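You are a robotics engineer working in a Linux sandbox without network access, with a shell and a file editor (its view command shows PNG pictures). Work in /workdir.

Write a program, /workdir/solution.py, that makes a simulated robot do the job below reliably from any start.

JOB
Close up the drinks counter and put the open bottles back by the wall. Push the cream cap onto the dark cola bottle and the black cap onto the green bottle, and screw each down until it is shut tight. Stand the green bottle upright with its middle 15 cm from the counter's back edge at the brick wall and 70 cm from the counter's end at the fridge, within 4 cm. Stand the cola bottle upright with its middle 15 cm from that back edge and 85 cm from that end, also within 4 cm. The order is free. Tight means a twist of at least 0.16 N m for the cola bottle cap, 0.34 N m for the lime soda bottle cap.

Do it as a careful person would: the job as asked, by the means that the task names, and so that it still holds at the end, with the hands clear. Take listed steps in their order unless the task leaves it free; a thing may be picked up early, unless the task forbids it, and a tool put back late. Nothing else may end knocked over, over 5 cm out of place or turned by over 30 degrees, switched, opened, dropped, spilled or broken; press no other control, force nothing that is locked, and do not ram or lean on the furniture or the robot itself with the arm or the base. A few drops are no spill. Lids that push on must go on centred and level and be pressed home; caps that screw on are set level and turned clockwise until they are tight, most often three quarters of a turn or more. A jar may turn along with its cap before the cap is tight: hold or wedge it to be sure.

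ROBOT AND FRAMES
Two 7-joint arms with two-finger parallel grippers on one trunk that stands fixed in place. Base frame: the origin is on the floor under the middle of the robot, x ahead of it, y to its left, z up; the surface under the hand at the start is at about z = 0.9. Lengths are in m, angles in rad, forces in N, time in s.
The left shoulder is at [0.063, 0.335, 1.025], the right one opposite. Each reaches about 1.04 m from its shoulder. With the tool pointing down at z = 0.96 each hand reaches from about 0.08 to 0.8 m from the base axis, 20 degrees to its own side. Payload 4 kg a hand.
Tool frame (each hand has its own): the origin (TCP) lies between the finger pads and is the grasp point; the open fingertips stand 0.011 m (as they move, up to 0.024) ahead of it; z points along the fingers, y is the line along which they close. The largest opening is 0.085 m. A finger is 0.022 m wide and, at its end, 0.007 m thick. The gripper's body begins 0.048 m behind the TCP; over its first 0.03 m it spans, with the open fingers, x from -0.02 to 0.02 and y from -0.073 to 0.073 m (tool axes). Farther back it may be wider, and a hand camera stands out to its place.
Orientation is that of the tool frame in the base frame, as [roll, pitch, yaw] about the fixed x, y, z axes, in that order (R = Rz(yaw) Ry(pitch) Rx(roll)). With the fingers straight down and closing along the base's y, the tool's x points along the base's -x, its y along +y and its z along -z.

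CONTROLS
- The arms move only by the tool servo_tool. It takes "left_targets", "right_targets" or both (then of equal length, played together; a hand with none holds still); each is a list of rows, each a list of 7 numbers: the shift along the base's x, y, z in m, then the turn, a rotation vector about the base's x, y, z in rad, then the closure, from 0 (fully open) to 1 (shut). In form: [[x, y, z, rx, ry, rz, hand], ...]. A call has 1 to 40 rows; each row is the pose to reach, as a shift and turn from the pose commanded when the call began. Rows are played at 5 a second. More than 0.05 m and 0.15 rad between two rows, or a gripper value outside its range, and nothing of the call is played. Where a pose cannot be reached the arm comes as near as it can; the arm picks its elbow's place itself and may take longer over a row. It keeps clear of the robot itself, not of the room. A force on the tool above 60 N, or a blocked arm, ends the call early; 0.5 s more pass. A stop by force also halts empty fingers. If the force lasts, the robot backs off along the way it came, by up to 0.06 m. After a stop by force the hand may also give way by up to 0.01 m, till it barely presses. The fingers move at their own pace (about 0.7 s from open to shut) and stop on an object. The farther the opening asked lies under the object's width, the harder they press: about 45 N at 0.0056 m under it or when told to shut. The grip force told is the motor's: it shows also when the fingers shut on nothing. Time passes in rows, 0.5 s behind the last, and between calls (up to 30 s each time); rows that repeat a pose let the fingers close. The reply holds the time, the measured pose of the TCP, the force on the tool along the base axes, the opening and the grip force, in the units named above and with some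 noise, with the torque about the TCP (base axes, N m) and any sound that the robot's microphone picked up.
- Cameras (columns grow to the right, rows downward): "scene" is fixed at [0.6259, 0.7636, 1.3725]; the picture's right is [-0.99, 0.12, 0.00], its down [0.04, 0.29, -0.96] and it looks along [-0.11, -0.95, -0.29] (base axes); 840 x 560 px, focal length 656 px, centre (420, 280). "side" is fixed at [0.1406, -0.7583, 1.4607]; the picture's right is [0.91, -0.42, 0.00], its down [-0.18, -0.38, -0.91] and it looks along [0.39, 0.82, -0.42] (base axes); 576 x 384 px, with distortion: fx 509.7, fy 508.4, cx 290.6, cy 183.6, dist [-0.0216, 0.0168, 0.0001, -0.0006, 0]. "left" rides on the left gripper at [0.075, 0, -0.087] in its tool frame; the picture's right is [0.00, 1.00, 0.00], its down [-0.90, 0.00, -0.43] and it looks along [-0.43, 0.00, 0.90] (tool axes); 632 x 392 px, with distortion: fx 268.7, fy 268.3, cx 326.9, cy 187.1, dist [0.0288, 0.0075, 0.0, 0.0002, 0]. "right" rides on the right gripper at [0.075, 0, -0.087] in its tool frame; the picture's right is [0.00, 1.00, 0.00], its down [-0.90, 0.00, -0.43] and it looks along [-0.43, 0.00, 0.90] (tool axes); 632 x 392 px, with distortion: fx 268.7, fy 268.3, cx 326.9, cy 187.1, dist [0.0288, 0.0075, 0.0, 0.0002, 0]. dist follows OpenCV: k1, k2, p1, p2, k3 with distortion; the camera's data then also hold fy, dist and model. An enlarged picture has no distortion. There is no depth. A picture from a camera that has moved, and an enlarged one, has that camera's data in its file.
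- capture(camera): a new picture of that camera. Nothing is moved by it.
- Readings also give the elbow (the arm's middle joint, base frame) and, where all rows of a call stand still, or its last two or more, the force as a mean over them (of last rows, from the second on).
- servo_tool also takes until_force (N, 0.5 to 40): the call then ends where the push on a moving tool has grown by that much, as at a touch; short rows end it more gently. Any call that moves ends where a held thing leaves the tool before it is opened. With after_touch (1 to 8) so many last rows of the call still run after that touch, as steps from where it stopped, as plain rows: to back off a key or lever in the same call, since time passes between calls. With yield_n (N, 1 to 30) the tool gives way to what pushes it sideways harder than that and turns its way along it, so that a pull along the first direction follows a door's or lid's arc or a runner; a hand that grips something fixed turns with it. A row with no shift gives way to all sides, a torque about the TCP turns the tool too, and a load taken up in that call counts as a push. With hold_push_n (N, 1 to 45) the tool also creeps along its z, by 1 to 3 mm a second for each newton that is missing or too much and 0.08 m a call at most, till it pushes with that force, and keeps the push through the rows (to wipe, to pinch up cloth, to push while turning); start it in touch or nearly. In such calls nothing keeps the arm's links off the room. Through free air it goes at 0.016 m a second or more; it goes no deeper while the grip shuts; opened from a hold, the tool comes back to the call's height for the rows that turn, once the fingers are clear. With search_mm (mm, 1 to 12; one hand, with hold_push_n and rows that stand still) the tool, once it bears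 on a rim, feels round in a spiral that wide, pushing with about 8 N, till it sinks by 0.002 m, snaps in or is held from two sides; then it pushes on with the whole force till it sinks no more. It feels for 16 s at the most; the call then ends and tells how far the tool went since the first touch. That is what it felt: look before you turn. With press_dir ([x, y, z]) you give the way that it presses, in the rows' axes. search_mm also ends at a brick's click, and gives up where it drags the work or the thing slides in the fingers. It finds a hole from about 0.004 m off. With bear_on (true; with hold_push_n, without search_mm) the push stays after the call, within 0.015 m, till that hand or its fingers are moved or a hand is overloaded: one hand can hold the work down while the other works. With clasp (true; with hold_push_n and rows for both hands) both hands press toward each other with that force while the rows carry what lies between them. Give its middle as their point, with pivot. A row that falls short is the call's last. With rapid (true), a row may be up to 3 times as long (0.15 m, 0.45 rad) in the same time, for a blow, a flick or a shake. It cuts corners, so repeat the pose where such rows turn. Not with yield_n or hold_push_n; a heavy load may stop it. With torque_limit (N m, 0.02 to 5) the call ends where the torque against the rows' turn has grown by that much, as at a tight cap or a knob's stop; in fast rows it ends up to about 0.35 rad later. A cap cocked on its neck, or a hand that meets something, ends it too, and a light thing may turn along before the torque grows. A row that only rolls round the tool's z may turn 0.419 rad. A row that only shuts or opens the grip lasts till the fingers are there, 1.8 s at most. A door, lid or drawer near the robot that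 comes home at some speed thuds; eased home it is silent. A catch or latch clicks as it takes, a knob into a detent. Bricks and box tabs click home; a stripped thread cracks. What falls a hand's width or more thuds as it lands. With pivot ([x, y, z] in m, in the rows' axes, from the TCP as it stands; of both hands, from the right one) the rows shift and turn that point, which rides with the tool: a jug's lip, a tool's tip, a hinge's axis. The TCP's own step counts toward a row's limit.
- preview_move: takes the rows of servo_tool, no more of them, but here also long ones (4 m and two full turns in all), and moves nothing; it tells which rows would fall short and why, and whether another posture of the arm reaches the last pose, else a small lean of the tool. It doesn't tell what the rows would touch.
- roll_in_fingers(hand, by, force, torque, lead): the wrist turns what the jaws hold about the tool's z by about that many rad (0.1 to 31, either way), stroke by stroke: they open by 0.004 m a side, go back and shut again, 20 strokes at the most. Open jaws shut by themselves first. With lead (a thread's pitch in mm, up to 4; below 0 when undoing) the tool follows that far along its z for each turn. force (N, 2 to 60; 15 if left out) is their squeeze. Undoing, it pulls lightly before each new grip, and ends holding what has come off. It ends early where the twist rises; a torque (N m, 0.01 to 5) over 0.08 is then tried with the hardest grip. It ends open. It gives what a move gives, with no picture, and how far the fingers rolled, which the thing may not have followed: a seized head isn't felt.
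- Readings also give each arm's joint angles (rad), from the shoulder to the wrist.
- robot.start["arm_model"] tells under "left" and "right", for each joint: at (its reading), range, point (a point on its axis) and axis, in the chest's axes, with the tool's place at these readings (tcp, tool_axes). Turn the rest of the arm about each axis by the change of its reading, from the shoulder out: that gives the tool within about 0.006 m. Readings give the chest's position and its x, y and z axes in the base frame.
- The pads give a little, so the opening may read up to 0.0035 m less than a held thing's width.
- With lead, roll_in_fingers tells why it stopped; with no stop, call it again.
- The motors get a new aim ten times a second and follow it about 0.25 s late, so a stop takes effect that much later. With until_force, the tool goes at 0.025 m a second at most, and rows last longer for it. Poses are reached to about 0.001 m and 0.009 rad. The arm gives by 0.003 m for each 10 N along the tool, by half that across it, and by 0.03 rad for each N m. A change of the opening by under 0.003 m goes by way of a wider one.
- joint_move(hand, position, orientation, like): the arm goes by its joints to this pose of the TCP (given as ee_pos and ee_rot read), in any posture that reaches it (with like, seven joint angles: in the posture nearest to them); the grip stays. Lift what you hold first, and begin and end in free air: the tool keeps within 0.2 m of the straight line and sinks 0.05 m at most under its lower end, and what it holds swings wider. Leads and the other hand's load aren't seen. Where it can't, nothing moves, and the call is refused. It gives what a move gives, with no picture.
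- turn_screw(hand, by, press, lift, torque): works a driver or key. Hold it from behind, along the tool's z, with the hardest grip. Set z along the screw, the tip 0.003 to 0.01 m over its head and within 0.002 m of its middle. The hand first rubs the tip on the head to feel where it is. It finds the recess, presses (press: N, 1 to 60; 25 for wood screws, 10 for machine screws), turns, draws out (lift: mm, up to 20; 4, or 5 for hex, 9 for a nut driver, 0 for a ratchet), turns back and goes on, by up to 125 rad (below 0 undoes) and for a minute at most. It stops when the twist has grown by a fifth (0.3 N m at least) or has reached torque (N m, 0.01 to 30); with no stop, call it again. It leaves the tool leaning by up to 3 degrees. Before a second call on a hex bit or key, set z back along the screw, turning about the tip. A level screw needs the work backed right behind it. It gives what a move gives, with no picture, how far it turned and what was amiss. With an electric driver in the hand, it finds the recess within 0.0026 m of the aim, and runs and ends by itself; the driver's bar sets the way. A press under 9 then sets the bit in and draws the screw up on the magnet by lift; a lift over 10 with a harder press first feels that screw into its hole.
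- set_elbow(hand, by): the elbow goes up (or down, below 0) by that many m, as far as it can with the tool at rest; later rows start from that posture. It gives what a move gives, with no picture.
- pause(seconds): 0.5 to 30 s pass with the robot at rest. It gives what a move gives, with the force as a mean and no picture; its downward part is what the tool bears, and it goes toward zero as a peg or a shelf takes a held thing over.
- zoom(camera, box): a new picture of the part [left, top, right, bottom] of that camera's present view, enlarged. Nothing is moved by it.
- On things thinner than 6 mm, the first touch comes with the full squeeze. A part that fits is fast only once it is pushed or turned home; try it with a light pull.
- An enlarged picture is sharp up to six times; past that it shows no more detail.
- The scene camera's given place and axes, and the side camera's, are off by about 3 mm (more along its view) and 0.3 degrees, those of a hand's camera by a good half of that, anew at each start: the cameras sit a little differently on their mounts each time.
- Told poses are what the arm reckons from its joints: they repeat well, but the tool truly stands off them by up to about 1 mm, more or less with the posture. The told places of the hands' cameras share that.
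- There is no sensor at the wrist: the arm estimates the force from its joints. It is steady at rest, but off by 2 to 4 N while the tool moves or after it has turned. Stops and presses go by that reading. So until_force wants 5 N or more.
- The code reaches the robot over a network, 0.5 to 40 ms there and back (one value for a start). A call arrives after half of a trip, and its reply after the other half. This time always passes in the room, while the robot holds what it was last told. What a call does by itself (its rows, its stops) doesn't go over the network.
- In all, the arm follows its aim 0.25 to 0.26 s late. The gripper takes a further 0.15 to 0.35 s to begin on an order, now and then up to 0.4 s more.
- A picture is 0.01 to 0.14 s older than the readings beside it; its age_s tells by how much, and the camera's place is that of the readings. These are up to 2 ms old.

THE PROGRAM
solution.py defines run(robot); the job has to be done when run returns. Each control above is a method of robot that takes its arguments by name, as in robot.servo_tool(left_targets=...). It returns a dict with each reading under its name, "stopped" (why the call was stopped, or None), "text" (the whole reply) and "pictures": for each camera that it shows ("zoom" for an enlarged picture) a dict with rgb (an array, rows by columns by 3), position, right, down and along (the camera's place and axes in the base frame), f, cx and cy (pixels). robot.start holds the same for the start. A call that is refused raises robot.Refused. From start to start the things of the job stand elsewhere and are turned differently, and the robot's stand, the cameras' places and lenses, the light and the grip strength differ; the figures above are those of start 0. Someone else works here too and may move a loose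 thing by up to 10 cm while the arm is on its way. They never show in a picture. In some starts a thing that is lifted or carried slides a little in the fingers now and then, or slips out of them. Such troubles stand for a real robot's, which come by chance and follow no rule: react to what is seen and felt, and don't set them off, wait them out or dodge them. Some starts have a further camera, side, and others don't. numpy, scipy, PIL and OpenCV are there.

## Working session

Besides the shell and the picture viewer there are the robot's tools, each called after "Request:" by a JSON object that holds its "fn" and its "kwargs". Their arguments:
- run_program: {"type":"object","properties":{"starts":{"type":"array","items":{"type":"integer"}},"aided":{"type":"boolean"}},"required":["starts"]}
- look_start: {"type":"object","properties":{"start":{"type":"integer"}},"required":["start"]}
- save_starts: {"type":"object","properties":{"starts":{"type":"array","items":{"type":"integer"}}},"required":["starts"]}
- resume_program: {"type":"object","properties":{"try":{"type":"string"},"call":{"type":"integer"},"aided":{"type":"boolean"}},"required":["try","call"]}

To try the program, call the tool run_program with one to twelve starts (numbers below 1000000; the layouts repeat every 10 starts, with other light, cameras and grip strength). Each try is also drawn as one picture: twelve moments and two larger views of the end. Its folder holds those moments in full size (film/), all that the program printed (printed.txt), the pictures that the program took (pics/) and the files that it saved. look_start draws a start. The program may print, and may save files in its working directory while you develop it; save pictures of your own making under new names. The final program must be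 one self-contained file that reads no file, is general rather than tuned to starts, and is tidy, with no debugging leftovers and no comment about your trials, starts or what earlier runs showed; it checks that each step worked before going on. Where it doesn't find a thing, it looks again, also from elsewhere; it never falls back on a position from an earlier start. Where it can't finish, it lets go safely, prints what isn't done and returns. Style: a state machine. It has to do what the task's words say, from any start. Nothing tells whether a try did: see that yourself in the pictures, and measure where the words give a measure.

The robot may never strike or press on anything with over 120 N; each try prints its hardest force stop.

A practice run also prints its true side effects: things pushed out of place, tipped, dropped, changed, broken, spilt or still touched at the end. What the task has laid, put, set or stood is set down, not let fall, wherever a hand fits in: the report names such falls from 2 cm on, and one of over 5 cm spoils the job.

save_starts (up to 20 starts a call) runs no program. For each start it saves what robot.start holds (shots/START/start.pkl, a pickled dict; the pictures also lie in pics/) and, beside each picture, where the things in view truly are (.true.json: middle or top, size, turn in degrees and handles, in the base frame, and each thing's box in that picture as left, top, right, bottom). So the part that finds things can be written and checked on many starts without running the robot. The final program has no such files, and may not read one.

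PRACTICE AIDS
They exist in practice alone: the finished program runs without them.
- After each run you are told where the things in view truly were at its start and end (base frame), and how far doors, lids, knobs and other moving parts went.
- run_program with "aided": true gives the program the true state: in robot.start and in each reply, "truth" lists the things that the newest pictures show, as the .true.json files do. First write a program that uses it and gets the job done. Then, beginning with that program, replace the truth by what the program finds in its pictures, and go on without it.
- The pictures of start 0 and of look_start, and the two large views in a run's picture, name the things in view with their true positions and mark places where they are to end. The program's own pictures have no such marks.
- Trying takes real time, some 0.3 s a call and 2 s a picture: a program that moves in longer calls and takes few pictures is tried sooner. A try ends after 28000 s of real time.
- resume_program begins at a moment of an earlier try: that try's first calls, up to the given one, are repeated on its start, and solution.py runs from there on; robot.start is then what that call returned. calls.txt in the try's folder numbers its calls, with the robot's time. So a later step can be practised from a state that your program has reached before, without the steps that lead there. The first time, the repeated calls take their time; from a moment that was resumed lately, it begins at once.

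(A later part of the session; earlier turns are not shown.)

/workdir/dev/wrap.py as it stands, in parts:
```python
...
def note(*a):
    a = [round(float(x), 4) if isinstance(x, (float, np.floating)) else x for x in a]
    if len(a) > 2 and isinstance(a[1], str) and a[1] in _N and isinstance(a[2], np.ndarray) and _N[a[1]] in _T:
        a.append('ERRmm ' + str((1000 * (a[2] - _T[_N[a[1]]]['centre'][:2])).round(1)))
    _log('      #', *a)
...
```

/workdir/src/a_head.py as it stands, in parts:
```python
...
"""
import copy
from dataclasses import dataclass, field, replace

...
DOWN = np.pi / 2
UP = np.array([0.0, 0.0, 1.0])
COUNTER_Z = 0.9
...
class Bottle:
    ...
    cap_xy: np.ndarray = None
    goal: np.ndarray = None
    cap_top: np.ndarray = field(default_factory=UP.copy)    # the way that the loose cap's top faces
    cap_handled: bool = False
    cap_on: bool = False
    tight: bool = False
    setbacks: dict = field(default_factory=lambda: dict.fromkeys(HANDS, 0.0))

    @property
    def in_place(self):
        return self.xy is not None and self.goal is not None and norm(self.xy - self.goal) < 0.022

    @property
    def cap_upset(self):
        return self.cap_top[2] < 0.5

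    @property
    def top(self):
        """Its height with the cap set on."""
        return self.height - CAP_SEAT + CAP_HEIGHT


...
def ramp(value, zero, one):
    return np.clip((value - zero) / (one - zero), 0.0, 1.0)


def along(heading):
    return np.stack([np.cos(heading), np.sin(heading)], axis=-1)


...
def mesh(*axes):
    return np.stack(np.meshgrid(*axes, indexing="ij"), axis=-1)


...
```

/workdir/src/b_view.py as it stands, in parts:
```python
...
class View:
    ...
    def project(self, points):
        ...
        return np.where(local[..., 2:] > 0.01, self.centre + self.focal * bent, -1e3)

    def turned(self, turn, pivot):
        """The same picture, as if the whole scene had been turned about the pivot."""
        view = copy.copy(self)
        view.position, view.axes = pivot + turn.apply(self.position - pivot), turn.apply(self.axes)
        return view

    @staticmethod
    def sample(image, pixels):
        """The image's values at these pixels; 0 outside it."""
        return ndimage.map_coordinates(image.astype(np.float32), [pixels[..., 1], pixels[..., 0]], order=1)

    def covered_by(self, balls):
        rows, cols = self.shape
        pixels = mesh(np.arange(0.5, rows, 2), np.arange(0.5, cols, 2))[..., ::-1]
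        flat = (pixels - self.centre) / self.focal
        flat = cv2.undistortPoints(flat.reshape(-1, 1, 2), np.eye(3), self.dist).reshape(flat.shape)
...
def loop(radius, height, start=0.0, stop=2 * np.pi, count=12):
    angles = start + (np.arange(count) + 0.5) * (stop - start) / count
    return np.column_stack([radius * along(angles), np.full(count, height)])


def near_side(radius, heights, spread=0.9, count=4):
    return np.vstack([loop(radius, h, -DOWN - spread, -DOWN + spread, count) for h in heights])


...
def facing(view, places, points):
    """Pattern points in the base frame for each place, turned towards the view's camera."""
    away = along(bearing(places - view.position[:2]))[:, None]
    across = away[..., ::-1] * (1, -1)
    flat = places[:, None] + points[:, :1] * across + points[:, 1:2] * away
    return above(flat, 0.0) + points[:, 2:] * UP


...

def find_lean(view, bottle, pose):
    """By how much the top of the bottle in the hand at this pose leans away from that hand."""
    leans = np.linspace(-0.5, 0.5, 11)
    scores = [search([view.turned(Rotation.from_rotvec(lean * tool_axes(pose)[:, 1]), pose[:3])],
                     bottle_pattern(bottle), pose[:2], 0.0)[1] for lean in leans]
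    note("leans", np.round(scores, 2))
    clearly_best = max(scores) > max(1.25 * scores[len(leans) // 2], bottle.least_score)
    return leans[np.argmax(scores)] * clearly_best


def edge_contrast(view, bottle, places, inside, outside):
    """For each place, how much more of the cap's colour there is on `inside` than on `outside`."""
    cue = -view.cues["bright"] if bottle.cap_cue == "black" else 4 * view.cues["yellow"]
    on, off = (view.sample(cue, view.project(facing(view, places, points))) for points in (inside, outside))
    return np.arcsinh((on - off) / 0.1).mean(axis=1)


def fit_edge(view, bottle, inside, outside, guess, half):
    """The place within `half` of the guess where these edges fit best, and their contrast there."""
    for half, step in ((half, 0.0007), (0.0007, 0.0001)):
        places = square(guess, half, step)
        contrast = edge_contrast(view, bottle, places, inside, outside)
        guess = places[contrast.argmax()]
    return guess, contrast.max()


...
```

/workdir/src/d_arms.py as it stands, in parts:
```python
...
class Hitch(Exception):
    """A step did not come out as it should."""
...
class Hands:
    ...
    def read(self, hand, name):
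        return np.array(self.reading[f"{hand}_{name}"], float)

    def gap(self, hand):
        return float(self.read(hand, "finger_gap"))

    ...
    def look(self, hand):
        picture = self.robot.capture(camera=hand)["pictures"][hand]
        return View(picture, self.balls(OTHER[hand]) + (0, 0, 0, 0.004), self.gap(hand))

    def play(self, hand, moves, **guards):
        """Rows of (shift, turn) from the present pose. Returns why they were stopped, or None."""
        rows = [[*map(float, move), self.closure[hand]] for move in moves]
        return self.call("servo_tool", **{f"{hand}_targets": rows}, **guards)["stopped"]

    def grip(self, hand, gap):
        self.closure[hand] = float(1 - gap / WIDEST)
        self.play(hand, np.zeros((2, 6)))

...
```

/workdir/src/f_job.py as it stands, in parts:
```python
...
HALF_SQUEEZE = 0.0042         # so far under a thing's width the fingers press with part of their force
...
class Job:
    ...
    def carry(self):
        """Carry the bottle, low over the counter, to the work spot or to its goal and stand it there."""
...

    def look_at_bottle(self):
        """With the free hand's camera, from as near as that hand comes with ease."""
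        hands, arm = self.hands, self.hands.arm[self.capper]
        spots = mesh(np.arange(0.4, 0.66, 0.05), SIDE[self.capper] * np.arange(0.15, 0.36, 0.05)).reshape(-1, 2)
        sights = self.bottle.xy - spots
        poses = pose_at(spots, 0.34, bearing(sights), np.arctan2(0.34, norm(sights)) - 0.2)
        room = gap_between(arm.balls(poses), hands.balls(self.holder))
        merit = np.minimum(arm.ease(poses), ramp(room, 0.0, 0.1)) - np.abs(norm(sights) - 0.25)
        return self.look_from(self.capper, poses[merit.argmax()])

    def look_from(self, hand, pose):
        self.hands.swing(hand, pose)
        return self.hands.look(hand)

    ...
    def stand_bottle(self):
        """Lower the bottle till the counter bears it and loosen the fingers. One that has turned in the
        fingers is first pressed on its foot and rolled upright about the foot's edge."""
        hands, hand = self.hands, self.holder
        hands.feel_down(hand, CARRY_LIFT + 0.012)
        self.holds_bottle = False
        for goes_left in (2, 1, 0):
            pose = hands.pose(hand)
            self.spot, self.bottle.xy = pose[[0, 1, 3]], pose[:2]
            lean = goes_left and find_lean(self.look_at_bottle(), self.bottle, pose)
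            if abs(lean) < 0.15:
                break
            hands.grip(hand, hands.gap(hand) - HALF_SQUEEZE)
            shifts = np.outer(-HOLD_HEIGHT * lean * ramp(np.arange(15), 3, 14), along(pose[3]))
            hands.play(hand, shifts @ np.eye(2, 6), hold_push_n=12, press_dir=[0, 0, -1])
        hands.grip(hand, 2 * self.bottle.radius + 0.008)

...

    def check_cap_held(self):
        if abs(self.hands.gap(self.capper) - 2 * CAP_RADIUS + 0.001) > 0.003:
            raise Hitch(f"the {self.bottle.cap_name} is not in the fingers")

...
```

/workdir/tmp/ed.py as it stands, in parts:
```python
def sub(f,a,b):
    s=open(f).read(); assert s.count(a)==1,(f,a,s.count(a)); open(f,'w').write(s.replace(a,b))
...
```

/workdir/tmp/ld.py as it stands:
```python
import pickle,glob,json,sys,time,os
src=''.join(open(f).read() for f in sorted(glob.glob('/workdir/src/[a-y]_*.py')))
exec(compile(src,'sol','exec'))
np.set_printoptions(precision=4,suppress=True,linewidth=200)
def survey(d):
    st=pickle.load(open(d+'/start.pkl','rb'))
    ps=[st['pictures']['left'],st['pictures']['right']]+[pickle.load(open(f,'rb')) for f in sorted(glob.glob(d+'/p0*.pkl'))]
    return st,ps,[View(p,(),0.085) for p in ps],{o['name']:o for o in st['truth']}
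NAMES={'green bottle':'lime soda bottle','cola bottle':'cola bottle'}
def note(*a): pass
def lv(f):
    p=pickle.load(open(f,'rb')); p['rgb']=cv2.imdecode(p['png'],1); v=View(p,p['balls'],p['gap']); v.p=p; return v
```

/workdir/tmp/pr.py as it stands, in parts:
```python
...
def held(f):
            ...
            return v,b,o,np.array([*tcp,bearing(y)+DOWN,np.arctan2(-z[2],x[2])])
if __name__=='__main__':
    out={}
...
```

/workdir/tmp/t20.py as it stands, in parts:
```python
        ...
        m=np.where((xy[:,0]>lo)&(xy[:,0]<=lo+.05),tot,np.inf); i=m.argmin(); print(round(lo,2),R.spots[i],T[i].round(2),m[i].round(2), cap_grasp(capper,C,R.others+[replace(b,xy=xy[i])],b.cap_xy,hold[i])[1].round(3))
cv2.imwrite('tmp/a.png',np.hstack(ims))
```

```bash
cd /workdir; grep -n "bright\|\"yellow\"\|\.turned\|copy\." src/*.py; cat > tmp/le.py <<'E'
exec(open('tmp/pr.py').read().split("if __name__")[0])
def edge_contrast(view, cue, places, inside, outside):
    on, off = (view.sample(cue, view.project(facing(view, places, points))) for points in (inside, outside))
    return np.arcsinh((on - off) / 0.1).mean(axis=1)
PAR=dict(top=0.131,lt=0.106,lb=0.067,m=0.0012)
def body_outline(bottle, margin):
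    if bottle.cap_cue == "black":
        heights = np.linspace(0.01, 0.17, 33)
        radii = np.interp(heights, (0.107, 0.125, 0.17), (0.026, 0.0195, 0.0145)) + margin
        return np.vstack([loop(r, h, -DOWN - 2.5, -DOWN + 2.5, 2) for r, h in zip(radii, heights)])
    heights = np.linspace(0.11, 0.128, 10)
    radii = np.interp(heights, (0.11, 0.12, 0.13), (0.0275, 0.0265, 0.0245)) + margin
    return np.vstack([loop(r, h, -DOWN - 2.5, -DOWN + 2.5, 2) for r, h in zip(radii, heights)]+[loop(0.024, PAR['top'] + margin, 0.5, 2.6, 10),
        near_side(0.028, [PAR['lt'] - margin, PAR['lb'] + margin], 1.0, 10)])
def lean_fit(view,bottle,pose):
    cue=view.cues['green'] if bottle.cap_cue=='black' else -2*view.cues['bright']
    fits=[]
    for lean in np.arange(-0.6,0.71,0.05):
        foot=0.8*bottle.radius*abs(np.sin(lean)); off=(0,-(pose[2]-COUNTER_Z-foot)*np.tan(lean),foot)
        o=[Rotation.from_rotvec((-lean,0,0)).apply(body_outline(bottle,m))+off for m in (-PAR['m'],PAR['m'])]
        xy,c=fit_edge(view,cue,*o,pose[:2],0.013); fits.append((c,lean,xy,o))
    return fits
if __name__=='__main__':
    ims=[]
    for f in sys.argv[1:]:
        r=held(f)
        if not r: continue
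        v,b,o,pose=r; t=time.time(); fits=lean_fit(v,b,pose); c,lean,xy,ol=max(fits,key=lambda q:q[0])
        print(f[5:-4],b.name[:4],'true',o['tilt'],'est',round(np.degrees(lean)),'c %.2f'%c,'rival %.2f'%max(q[0] for q in fits if abs(q[1]-lean)>0.17),'d %.0f'%(1000*(xy-pose[:2])@along(pose[3])),'%.1fs'%(time.time()-t))
        im=v.p['rgb'][:,:,::-1].copy()
        for p in v.project(facing(v,xy[None],(ol[0]+ol[1])/2))[0]: cv2.circle(im,(int(p[0]+.5),int(p[1]+.5)),2,(0,0,255),-1)
        ims.append(im[:,170:490])
    ims=ims[:18]
    while len(ims)%6: ims.append(ims[0]*0)
    cv2.imwrite('tmp/a.png',np.vstack([np.hstack(ims[i:i+6]) for i in range(0,len(ims),6)]))
E
python3 tmp/le.py runs/033_start21/v*.pkl runs/032_start26/v*.pkl
```

```text
src/b_view.py:31:        view = copy.copy(self)
src/b_view.py:87:        return {"light": light, "bright": g, "warmth": warmth, "yellow": r - b, "tint": tint,
src/b_view.py:201:    scores = [search([view.turned(Rotation.from_rotvec(lean * tool_axes(pose)[:, 1]), pose[:3])],
src/b_view.py:210:    cue = -view.cues["bright"] if bottle.cap_cue == "black" else 4 * view.cues["yellow"]
033_start21/v002_resumed cola true 0 est -3 c 2.17 rival 1.52 d 3 1.1s
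033_start21/v004_look cola true 0 est -3 c 2.12 rival 1.97 d 6 0.9s
033_start21/v005_press cola true 12 est 14 c 2.18 rival 1.96 d -1 0.9s
033_start21/v006_press cola true 27 est 23 c 2.34 rival 2.23 d 2 0.7s
033_start21/v007_press cola true 12 est 20 c 2.35 rival 2.26 d -11 0.8s
033_start21/v008_press cola true 0 est -3 c 2.43 rival 1.60 d 0 1.0s
033_start21/v009_press cola true 0 est 3 c 2.30 rival 1.60 d -4 1.0s
033_start21/v010_press cola true 25 est 23 c 1.66 rival 1.53 d 14 1.0s
032_start26/v002_resumed gree true 0 est 0 c 2.58 rival 1.57 d 5 1.3s
032_start26/v004_look gree true 0 est 0 c 2.79 rival 1.68 d 9 1.3s
032_start26/v005_press gree true 12 est 11 c 2.46 rival 1.87 d 8 1.3s
032_start26/v006_press gree true 26 est 26 c 2.21 rival 1.60 d 4 1.3s
032_start26/v007_press gree true 14 est 14 c 2.48 rival 1.93 d 5 1.3s
032_start26/v008_press gree true 0 est 0 c 2.65 rival 1.59 d 5 1.3s
032_start26/v009_press gree true 23 est -23 c 2.40 rival 1.30 d 2 1.1s
032_start26/v010_press gree true 0 est 0 c 2.50 rival 1.55 d 7 1.1s
032_start26/v012_look gree true 0 est 0 c 2.61 rival 1.50 d 1 1.5s
032_start26/v013_press gree true 11 est 9 c 2.29 rival 1.36 d -7 1.2s
032_start26/v014_press gree true 25 est 23 c 2.19 rival 1.43 d -11 1.2s
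032_start26/v015_press gree true 15 est 14 c 2.09 rival 1.33 d -13 1.3s
032_start26/v016_press gree true 4 est 6 c 2.05 rival 1.32 d -14 1.1s
032_start26/v017_press gree true 3 est 3 c 2.05 rival 1.11 d -13 1.1s
032_start26/v018_press gree true 4 est 3 c 1.96 rival 1.02 d -13 1.1s
```

View /workdir/tmp/a.png

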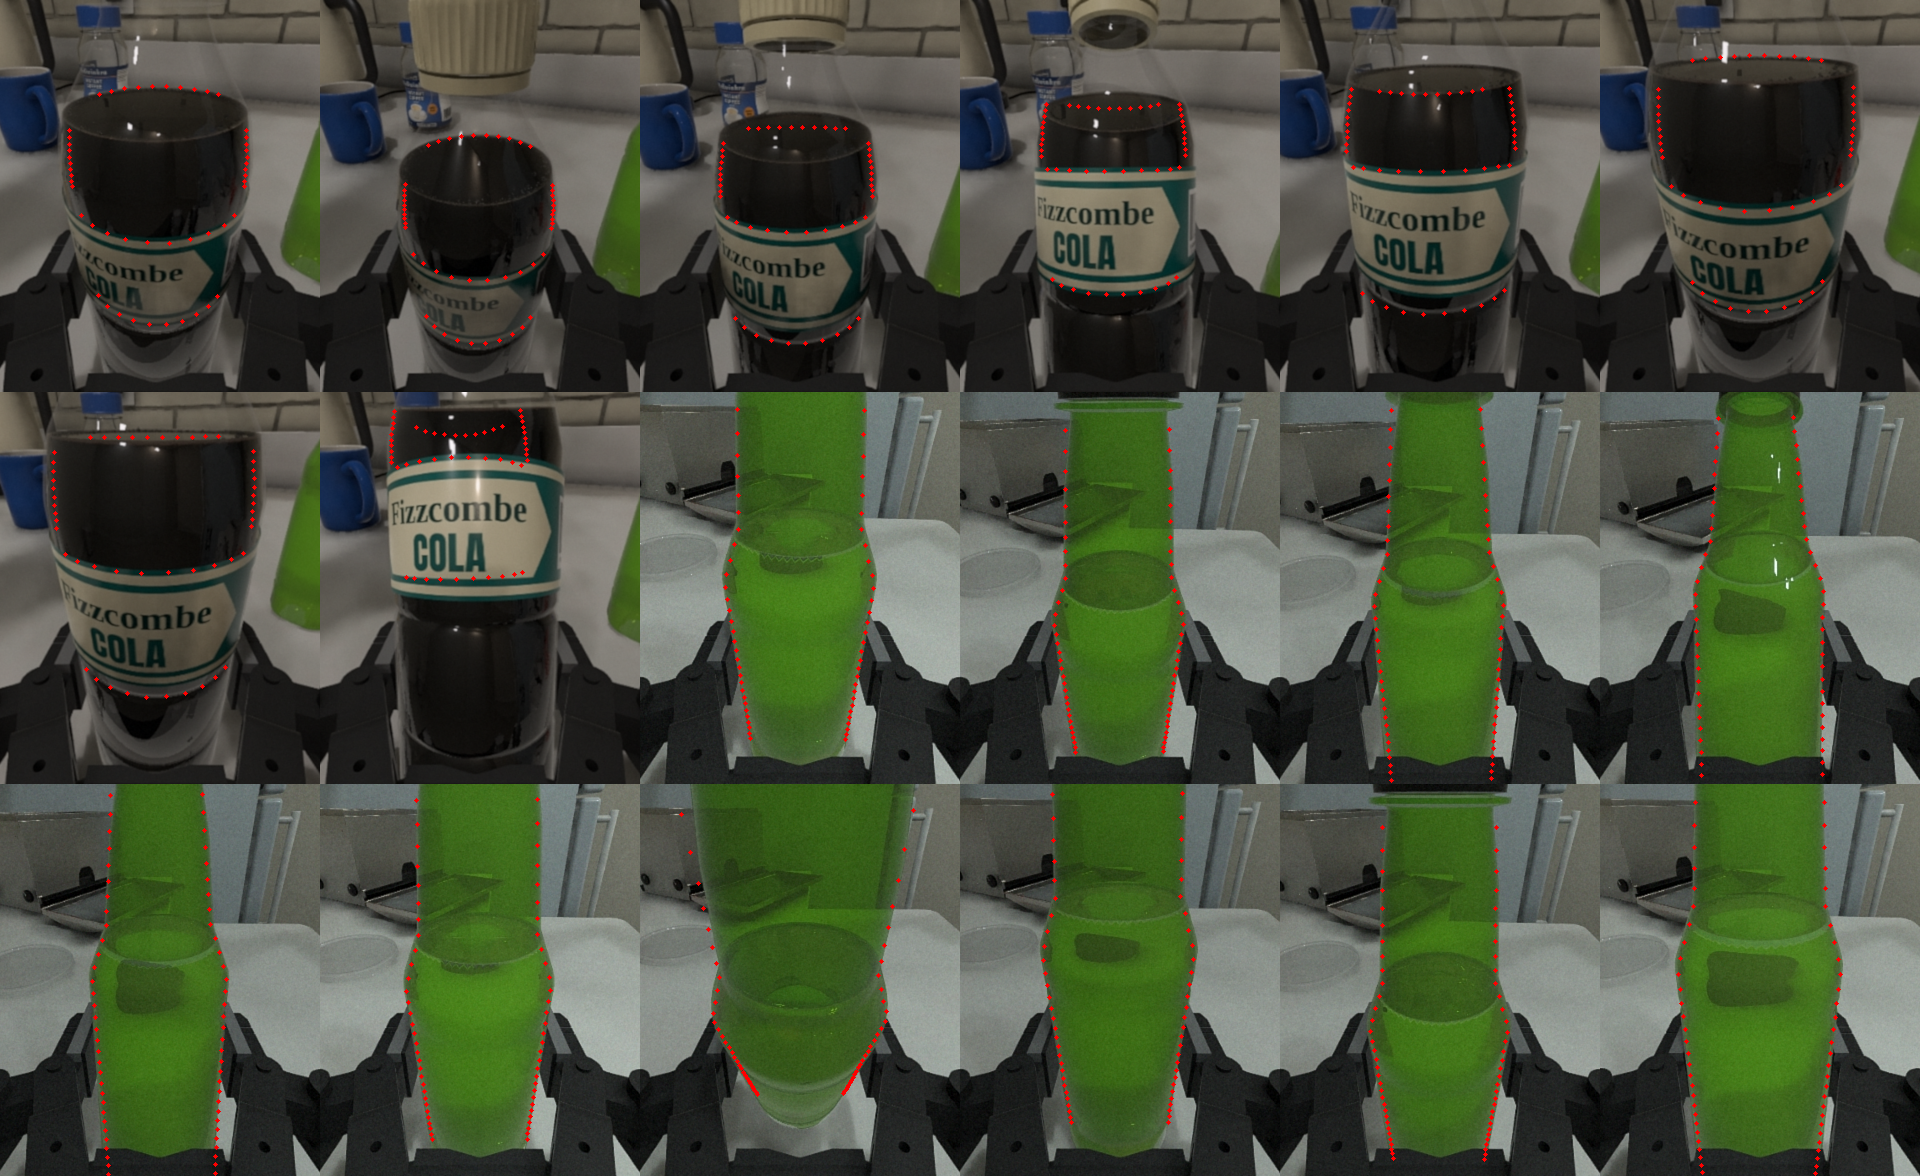

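```bash
cd /workdir; cat > tmp/pr2.py <<'E'
exec(open('tmp/pr.py').read().split("if __name__")[0])
hs=np.arange(0.055,0.112,0.0005); P=[]
for f in sorted(glob.glob('runs/031_start2[1-9]/*carry.pkl')):
    r=held(f)
    if not r or r[2]['tilt']>0 or r[1].cap_cue=='black': continue
    v,b,o,pose=r; c=np.array(o['centre'][:2])
    pr=np.array([v.sample(v.cues['light'],v.project(facing(v,c[None],near_side(0.0285,[h],0.8,10)))).mean() for h in hs])
    rid=pr-np.maximum(np.roll(pr,4),np.roll(pr,-4)); a=hs[hs>0.095][rid[hs>0.095].argmax()]; l=hs[hs<0.075][rid[hs<0.075].argmax()]; P.append((a,l))
print(np.array(P).T, np.median(P,0))
E
python3 tmp/pr2.py
```

```text
[[0.1055 0.1055 0.1045 0.1055 0.104  0.105  0.1045 0.1045 0.1065 0.1075 0.106  0.1065 0.107  0.109  0.098  0.105  0.1065 0.1075 0.1075 0.107 ]
 [0.0685 0.073  0.0725 0.074  0.072  0.074  0.056  0.0715 0.0565 0.0555 0.072  0.074  0.071  0.0745 0.0595 0.056  0.055  0.073  0.0745 0.0745]] [0.1058 0.072 ]
```

```bash
cd /workdir; python3 - <<'E'
s=open('tmp/le.py').read()
a=s.index("def body_outline"); b=s.index("def lean_fit")
s=s[:a]+'''def body_outline(bottle, margin):
    def sides(heights, radii):
        steps = np.arange(heights[0], heights[-1], 0.004)
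        return np.vstack([loop(r + margin, h, -DOWN - 2.5, -DOWN + 2.5, 2) for h, r in zip(steps, np.interp(steps, heights, radii))])
    if bottle.cap_cue == "black":
        return sides((0.01, 0.107, 0.125, 0.17), (0.026, 0.026, 0.0195, 0.0145))
    beside = 0.0022 * (margin < 0)
    stripes = near_side(0.0285, [h + s * beside for h in (PAR['lb'], PAR['lt']) for s in (-1, 1)], 1.1, 8)
    return np.vstack([sides((0.108, 0.12, 0.13), (0.0275, 0.0265, 0.0245))]*PAR['w']+[stripes]+[sides((0.012, 0.05), (0.026, 0.026))]*PAR['low'])
'''+s[b:]
s=s.replace("PAR=dict(top=0.131,lt=0.106,lb=0.067,m=0.0012)","PAR=dict(lt=0.1045,lb=0.071,m=0.0012,w=2,low=0); PAR.update(eval('dict(%s)'%os.environ.get('PAR','')))").replace("-2*view.cues['bright']","-view.cues['bright']")
open('tmp/le.py','w').write(s)
E
python3 - <<'E' > tmp/colas.txt
exec(open('tmp/pr.py').read().split("if __name__")[0])
for f in sorted(glob.glob('runs/031_start2*/*carry.pkl')):
    r=held(f)
    if r and r[1].cap_cue!='black': print(f)
E
python3 tmp/le.py runs/033_start21/v*.pkl $(cat tmp/colas.txt) | cut -c1-80
```

```text
033_start21/v002_resumed cola true 0 est 3 c 1.60 rival 1.16 d -3 0.6s
033_start21/v004_look cola true 0 est 0 c 1.18 rival 1.13 d 6 0.9s
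033_start21/v005_press cola true 12 est 11 c 1.62 rival 1.27 d 2 0.8s
033_start21/v006_press cola true 27 est 26 c 2.00 rival 1.39 d -2 0.7s
033_start21/v007_press cola true 12 est 14 c 1.89 rival 1.18 d -3 0.6s
033_start21/v008_press cola true 0 est 3 c 1.87 rival 1.23 d -7 0.7s
033_start21/v009_press cola true 0 est 3 c 1.72 rival 1.11 d -5 0.6s
033_start21/v010_press cola true 25 est 23 c 1.26 rival 0.87 d 8 0.9s
031_start20/v036_carry cola true 0 est 3 c 1.55 rival 1.09 d -2 0.9s
031_start20/v069_carry cola true 0 est 3 c 1.46 rival 1.04 d -0 0.8s
031_start20/v082_carry cola true 0 est 3 c 1.68 rival 1.41 d -0 1.3s
031_start21/v026_carry cola true 0 est 3 c 1.49 rival 1.02 d -3 1.2s
031_start21/v036_carry cola true 0 est 3 c 1.57 rival 1.12 d -3 0.8s
031_start22/v036_carry cola true 0 est 3 c 1.47 rival 1.16 d -1 0.7s
031_start22/v046_carry cola true 0 est 3 c 1.61 rival 1.20 d -2 0.9s
031_start23/v013_carry cola true 0 est 3 c 1.52 rival 1.18 d 1 0.7s
031_start23/v023_carry cola true 0 est -3 c 1.51 rival 1.09 d 6 0.7s
031_start24/v013_carry cola true 0 est 3 c 1.88 rival 1.36 d 2 0.6s
031_start24/v023_carry cola true 0 est 3 c 1.74 rival 1.28 d 2 0.7s
031_start25/v013_carry cola true 0 est 9 c 1.60 rival 1.40 d -9 0.7s
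031_start25/v023_carry cola true 0 est 3 c 1.52 rival 1.28 d -3 0.7s
031_start26/v048_carry cola true 0 est -3 c 1.64 rival 1.21 d 4 0.7s
031_start26/v074_carry cola true 0 est 3 c 1.54 rival 1.27 d -1 0.7s
031_start26/v084_carry cola true 0 est 3 c 1.46 rival 1.22 d 0 0.7s
031_start27/v036_carry cola true 0 est 3 c 1.51 rival 1.25 d -1 0.9s
031_start27/v049_carry cola true 0 est 9 c 1.44 rival 1.32 d -12 0.7s
031_start27/v059_carry cola true 0 est 3 c 1.35 rival 1.03 d -5 0.6s
031_start28/v036_carry cola true 0 est 3 c 1.59 rival 1.24 d 1 0.7s
031_start28/v046_carry cola true 0 est 3 c 1.72 rival 1.24 d 0 0.7s
031_start29/v013_carry cola true 0 est 9 c 1.44 rival 1.37 d -9 0.7s
031_start29/v023_carry cola true 0 est 9 c 1.48 rival 1.39 d -10 0.8s
```

View /workdir/tmp/a.png

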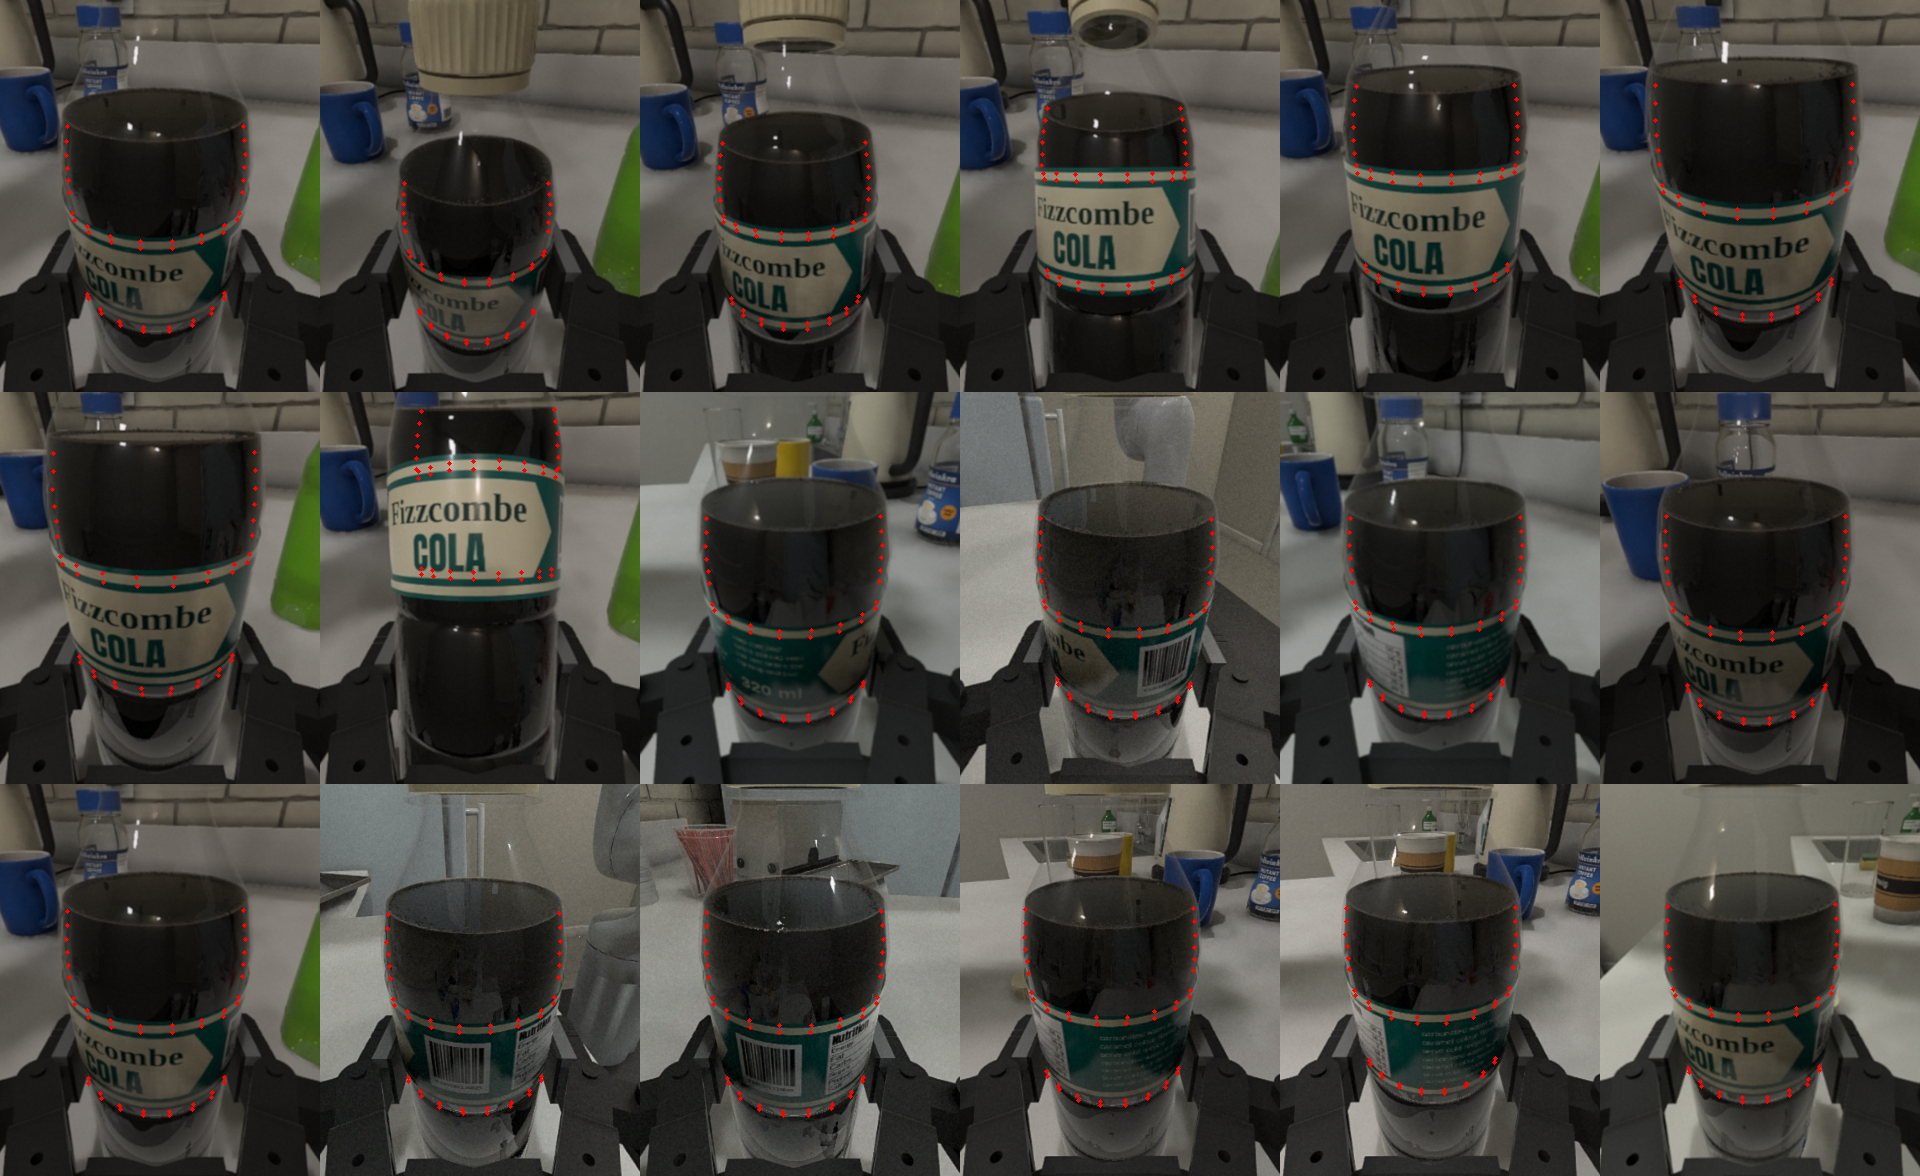

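```bash
cd /workdir; python3 - <<'E'
s=open('tmp/le.py').read()
s=s.replace("""xy,c=fit_edge(view,cue,*o,pose[:2],0.013); fits.append((c,lean,xy,o))""","""places=pose[:2]+mesh(np.arange(-0.014,0.0141,0.001),np.arange(-0.005,0.0051,0.001)).reshape(-1,2)@np.array([along(pose[3]),along(pose[3]+DOWN)])
        for rise in PAR['rises']:
            o2=[q+rise*UP for q in o]; cs=edge_contrast(view,cue,places,*o2); fits.append((cs.max(),lean,places[cs.argmax()],o2))""").replace("w=2,","w=2,rises=(0,),r=0.0285,").replace("near_side(0.0285","near_side(PAR['r']")
s=s.replace("    ims=ims[:18]","    if os.environ.get('PAR'): sys.exit()\n    ims=ims[:18]")
open('tmp/le.py','w').write(s)
E
t(){ echo "$1: $(PAR=$1 python3 tmp/le.py runs/033_start21/v*.pkl $(cat tmp/colas.txt) | awk '{printf "%d/%.1f ", $6-$4, $8-$10}')"; }
t "lb=0.0695,lt=0.105,r=0.029" & t "lb=0.0695,lt=0.105,r=0.029,rises=(-0.002,0,0.002)"; wait
t "lb=0.0705,lt=0.1055,r=0.0285,rises=(-0.002,0,0.002)" & t "lb=0.0705,lt=0.1055,r=0.029,rises=(-0.002,0,0.002),w=3"; wait
```

```text
lb=0.0695,lt=0.105,r=0.029: 6/0.3 6/0.1 2/0.3 -7/0.6 5/0.3 3/0.4 3/0.5 -2/0.5 6/0.2 0/0.4 6/0.2 6/0.4 6/0.3 0/0.3 0/0.1 0/0.6 0/0.4 6/0.2 6/0.2 6/0.1 6/0.2 0/0.4 6/0.2 6/0.1 9/0.1 6/0.1 6/0.1 6/0.2 0/0.2 11/0.2 11/0.1 
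lb=0.0695,lt=0.105,r=0.029,rises=(-0.002,0,0.002): 0/0.3 0/0.0 2/0.2 -7/0.2 2/0.5 0/0.5 3/0.4 -5/0.4 0/0.3 0/0.3 0/0.3 0/0.3 0/0.2 0/0.3 0/0.2 0/0.6 0/0.4 0/0.2 0/0.2 6/0.1 0/0.2 0/0.3 -3/0.1 6/0.2 0/0.1 6/0.2 0/0.1 6/0.2 0/0.4 6/0.1 6/0.1 
lb=0.0705,lt=0.1055,r=0.0285,rises=(-0.002,0,0.002): 0/0.2 14/0.0 2/0.3 -4/0.5 -3/0.2 0/0.6 0/0.6 -8/0.4 0/0.3 0/0.3 0/0.2 0/0.3 0/0.2 0/0.3 0/0.3 0/0.5 0/0.4 0/0.3 0/0.2 6/0.2 0/0.2 0/0.4 -3/0.1 6/0.3 0/0.2 6/0.3 0/0.2 6/0.3 0/0.5 6/0.2 6/0.2 
lb=0.0705,lt=0.1055,r=0.029,rises=(-0.002,0,0.002),w=3: -3/0.2 -3/0.2 2/0.4 -7/0.4 2/0.4 0/0.4 0/0.5 -8/0.4 0/0.2 0/0.3 0/0.2 0/0.3 0/0.2 0/0.2 0/0.3 0/0.4 0/0.4 0/0.4 0/0.3 6/0.2 6/0.1 0/0.2 6/0.1 9/0.1 6/0.1 9/0.1 0/0.2 0/0.1 0/0.3 6/0.1 6/0.1 
```

```bash
cd /workdir; cat > tmp/le2.py <<'E'
exec(open('tmp/le.py').read().split("if __name__=='__main__':\n    ims")[0])
Q=dict(lb=0.0705,lt=0.1055,r=0.0288,r0=0.0275,r1=0.0265,r2=0.0245,top=0.131,bes=0.0022)
def outline(Q,margin,lean,pose):
    steps=np.arange(0.11,0.127,0.002)
    sides=np.vstack([loop(r+margin,h,-DOWN-2.5,-DOWN+2.5,2) for h,r in zip(steps,np.interp(steps,(0.11,0.12,0.13),(Q['r0'],Q['r1'],Q['r2'])))])
    st=near_side(Q['r'],[h+s*Q['bes']*(margin<0) for h in (Q['lb'],Q['lt']) for s in (-1,1)],1.1,8)
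    foot=0.8*0.029*abs(np.sin(lean)); off=(0,-(pose[2]-COUNTER_Z-foot)*np.tan(lean),foot); R=Rotation.from_rotvec((-lean,0,0))
    pts=[R.apply(np.vstack([sides,st]))]
    if Q['top']: pts.append(R.apply(Q['top']*UP)+loop(0.024,margin,0.5,2.64,8))
    return np.vstack(pts)+off
D=[held(f) for f in sorted(glob.glob('runs/033_start21/v*.pkl'))+open('tmp/colas.txt').read().split()]; D=[d for d in D if d]
def best(Q,d,lean,rises=np.arange(-0.004,0.0041,0.001)):
    v,b,o,pose=d; cue=-v.cues['bright']
    places=pose[:2]+mesh(np.arange(-0.012,0.0121,0.001),np.arange(-0.003,0.0031,0.001)).reshape(-1,2)@np.array([along(pose[3]),along(pose[3]+DOWN)])
    ol=[outline(Q,m,lean,pose) for m in (-0.0008,0.0008)]
    return max((edge_contrast(v,cue,places,*[q+r*UP for q in ol]).max(),r) for r in rises)
def tot(Q): return np.mean([best(Q,d,np.radians(d[2]['tilt']))[0] for d in D[:8]+D[8::2]])
if __name__=='__main__':
    cur=tot(Q)
    for it in range(3):
        for k in Q:
            for s in (0.0005,-0.0005):
                while True:
                    Q2=dict(Q); Q2[k]=round(Q[k]+s,4); t=tot(Q2)
                    if t<=cur: break
                    Q,cur=Q2,t
        print(cur,Q,flush=True)
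    print([round(1000*best(Q,d,np.radians(d[2]['tilt']))[1]) for d in D])
    L=np.arange(-0.6,0.71,0.05)
    for top in (Q['top'],0):
      Q['top']=top
      for d in D:
        c=np.array([best(Q,d,l,(-0.003,-0.0015,0,0.0015,0.003))[0] for l in L]); l=L[c.argmax()]; print('%d/%.1f'%(round(np.degrees(l))-d[2]['tilt'],c.max()-c[abs(L-l)>0.17].max()),end=' ')
      print()
E
time python3 tmp/le2.py
```

```text
1.5379508 {'lb': 0.0705, 'lt': 0.106, 'r': 0.0278, 'r0': 0.028, 'r1': 0.0265, 'r2': 0.0245, 'top': 0.1315, 'bes': 0.0027}
1.550654 {'lb': 0.071, 'lt': 0.106, 'r': 0.0278, 'r0': 0.028, 'r1': 0.027, 'r2': 0.024, 'top': 0.131, 'bes': 0.0027}
1.5547454 {'lb': 0.071, 'lt': 0.106, 'r': 0.0278, 'r0': 0.0275, 'r1': 0.027, 'r2': 0.024, 'top': 0.131, 'bes': 0.0027}
[2, 4, 2, 0, 1, 2, 2, 1, 2, 1, 3, 2, 2, 1, 1, 0, 0, 1, 1, 4, 4, 0, 4, 4, 3, 4, 4, 2, 1, 4, 4]
0/0.3 -3/0.0 2/0.5 -1/0.5 -3/0.6 -3/0.5 3/0.4 -2/1.1 0/0.3 0/0.3 0/0.4 0/0.3 -3/0.2 0/0.4 0/0.5 0/0.6 0/0.5 0/0.6 0/0.5 6/0.2 0/0.2 0/0.4 6/0.3 0/0.4 0/0.6 6/0.1 -6/0.2 0/0.4 0/0.3 0/0.3 6/0.3 
0/0.4 -3/0.0 2/0.4 -4/0.3 -3/0.3 3/0.4 3/0.4 -5/0.6 0/0.3 0/0.3 0/0.3 0/0.5 0/0.3 0/0.4 6/0.3 0/0.5 0/0.4 0/0.4 0/0.4 6/0.3 0/0.4 0/0.5 6/0.2 0/0.4 0/0.5 6/0.3 0/0.4 0/0.3 3/0.3 0/0.4 0/0.4 
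real	1m3.721s
user	1m3.425s
sys	0m0.388s
```

```bash
cd /workdir; cat tmp/ed.py; python3 - <<'E'
exec(open('/workdir/tmp/ed.py').read())
import re
sub(A,"import copy\n","")
sub(A,'''    @property
    def cap_upset(self):''','''    @property
    def edge_cue(self):
        """The cue in which the edges of its cap and ring stand out."""
        return "dark" if self.cap_cue == "black" else "yellow"

    @property
    def cap_upset(self):''')
s=open(B).read()
a=s.index("    def turned("); b=s.index("    @staticmethod\n    def sample")
s=s[:a]+s[b:]
s=s.replace('"bright": g, "warmth": warmth, "yellow": r - b,','"dark": -g, "warmth": warmth, "yellow": 4 * (r - b),')
a=s.index("def find_lean("); b=s.index("def fit_edge(")
s=s[:a]+'''def edge_contrast(view, cue, places, inside, outside):
    """For each place, how much stronger the cue is on the points `inside` than on those `outside`."""
    on, off = (view.sample(view.cues[cue], view.project(facing(view, places, points))) for points in (inside, outside))
    return np.arcsinh((on - off) / 0.1).mean(axis=1)


'''+s[b:]
s=s.replace("edge_contrast(view, bottle, places, inside, outside)\n","edge_contrast(view, bottle.edge_cue, places, inside, outside)\n")
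s=s.rstrip('\n')+'''


def body_edges(bottle):
    """A cue, and points just inside and just outside the edges that a held bottle shows to the hand's camera."""
    def outline(heights, radii, step, margin):
        steps = np.arange(heights[0], heights[-1], step)
        return np.vstack([near_side(np.interp(h, heights, radii) + margin, [h], 2.5, 2) for h in steps])

    def label_stripes(beside):
        return near_side(0.028, [h + side * beside for h in (0.073, 0.108) for side in (-1, 1)], 1.1, 8)

    if bottle.cap_cue == "black":
        return "green", [outline((0.01, 0.107, 0.125, 0.17), (0.026, 0.026, 0.0195, 0.0145), 0.006, margin)
                         for margin in (-0.001, 0.001)]
    return "dark", [np.vstack([outline((0.112, 0.122, 0.13), (0.0275, 0.027, 0.0246), 0.002, margin),
                               label_stripes(beside)]) for margin, beside in ((-0.001, 0.0027), (0.001, 0.0))]


def fit_lean(view, bottle, pose):
    """By how much a bottle that rests on the counter leans away from the hand that holds it at this pose."""
    cue, edges = body_edges(bottle)
    shifts = mesh(np.arange(-0.014, 0.0161, 0.001), np.arange(-0.005, 0.0051, 0.001)).reshape(-1, 2)
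    places, fits = pose[:2] + shifts @ along(pose[3] + np.array([0.0, DOWN])), []
    for lean, rise in mesh(np.arange(-0.6, 0.81, 0.05), np.linspace(-0.003, 0.003, 5)).reshape(-1, 2):
        foot = rise + 0.8 * bottle.radius * abs(np.sin(lean))
        foot_from_hand = (0.0, (COUNTER_Z + foot - pose[2]) * np.tan(lean), foot)
        leaning = [Rotation.from_rotvec((-lean, 0, 0)).apply(points) + foot_from_hand for points in edges]
        fits.append((edge_contrast(view, cue, places, *leaning).max(), lean))
    note("lean", max(fits))
    return max(fits)[1]

'''
open(B,'w').write(s)
s=open(J).read()
a=s.index("    def look_at_bottle("); b=s.index("    def look_from(")
s=s[:a]+s[b:]
a=s.index("        for goes_left in (2, 1, 0):"); b=s.index("    def check_cap_held(")
s=s[:a]+'''        for _ in range(4):
            pose = hands.pose(hand)
            height = pose[2] - COUNTER_Z
            lean = fit_lean(hands.look(hand), self.bottle, pose)
            if abs(lean) < 0.13 or height < 0.052 or not self.bottle_in_fingers():
                break
            hands.grip(hand, hands.gap(hand) - HALF_SQUEEZE)
            shifts = np.outer(-height * lean * ramp(np.arange(15), 3, 14), along(pose[3]))
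            push = 0.78 * hands.read(hand, "grasp_force")
            note("P", push)
            hands.play(hand, shifts @ np.eye(2, 6), hold_push_n=float(np.clip(push, 8, 25)), press_dir=[0, 0, -1])
        hands.grip(hand, 2 * self.bottle.radius + 0.008)
        pose = hands.pose(hand)
        self.spot, self.bottle.xy = pose[[0, 1, 3]], pose[:2]

    def bottle_in_fingers(self):
        return abs(self.hands.gap(self.holder) - 2 * self.bottle.radius + 0.002) < 0.005

    def check_bottle_held(self):
        if not self.bottle_in_fingers():
            raise Hitch(f"the {self.bottle.name} is not in the fingers")

'''+s[b:]
open(J,'w').write(s)
E
cat > tmp/le3.py <<'E'
exec(open('tmp/pr.py').read().split("if __name__")[0])
t=time.time(); n=0
for f in sys.argv[1:]:
    r=held(f)
    if r: n+=1; print('%s%d:%d'%(r[1].name[0],r[2]['tilt'],round(np.degrees(fit_lean(r[0],r[1],r[3])))),end=' ')
print((time.time()-t)/n)
E
python3 tmp/le3.py runs/03[23]_*/v*.pkl runs/031_*/*carry.pkl & python3 tmp/le3.py runs/013_*/*carry.pkl > tmp/o2; wait; cat tmp/o2
```

```text
def sub(f,a,b):
    s=open(f).read(); assert s.count(a)==1,(f,a,s.count(a)); open(f,'w').write(s.replace(a,b))
def cut(f,a,b,new):
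    s=open(f).read(); assert s.count(a)==1,(a,s.count(a)); i=s.index(a); j=s.index(b,i+1) if b else len(s); open(f,'w').write(s[:i]+new+s[j:])
A,B,C,D,P,J=['/workdir/src/'+n+'.py' for n in 'a_head b_view c_counter d_arms e_plan f_job'.split()]
g0:0 g0:0 g12:11 g26:26 g14:14 g0:0 g23:-23 g0:0 g0:0 g11:9 g25:26 g15:14 g4:6 g3:3 g4:3 c0:0 c0:-3 c12:14 c27:29 c12:11 c0:0 c0:3 c25:20 g0:0 g0:0 c0:0 c0:0 c0:0 g0:0 c0:0 c0:0 g0:0 g0:0 g0:0 g0:0 c0:0 c0:0 c0:0 c0:0 g0:-6 g0:-3 g0:-3 c0:0 c0:0 g0:0 g0:0 c0:0 c0:0 g0:0 g0:0 g0:0 g0:0 c0:0 c0:0 c0:0 g0:0 g0:0 c0:0 c0:0 c0:0 g0:0 g0:0 c0:0 c0:0 c0:0 c0:0 g0:0 g0:0 1.0205298101200777
g0:0 g0:0 c0:0 c0:0 g0:0 c0:0 c0:0 g0:0 g0:0 g0:0 g0:0 c0:0 c0:0 c1:6 c0:0 c0:0 g0:0 g0:0 c0:0 c0:0 g0:0 g0:0 g0:0 g0:0 g0:0 c0:0 c0:0 g0:0 g0:0 c0:0 c0:0 c0:0 g0:0 g0:0 c0:0 c0:6 c0:6 g0:0 g0:0 c0:0 c0:0 c0:0 c0:0 g0:0 g0:0 1.092545567618476
```

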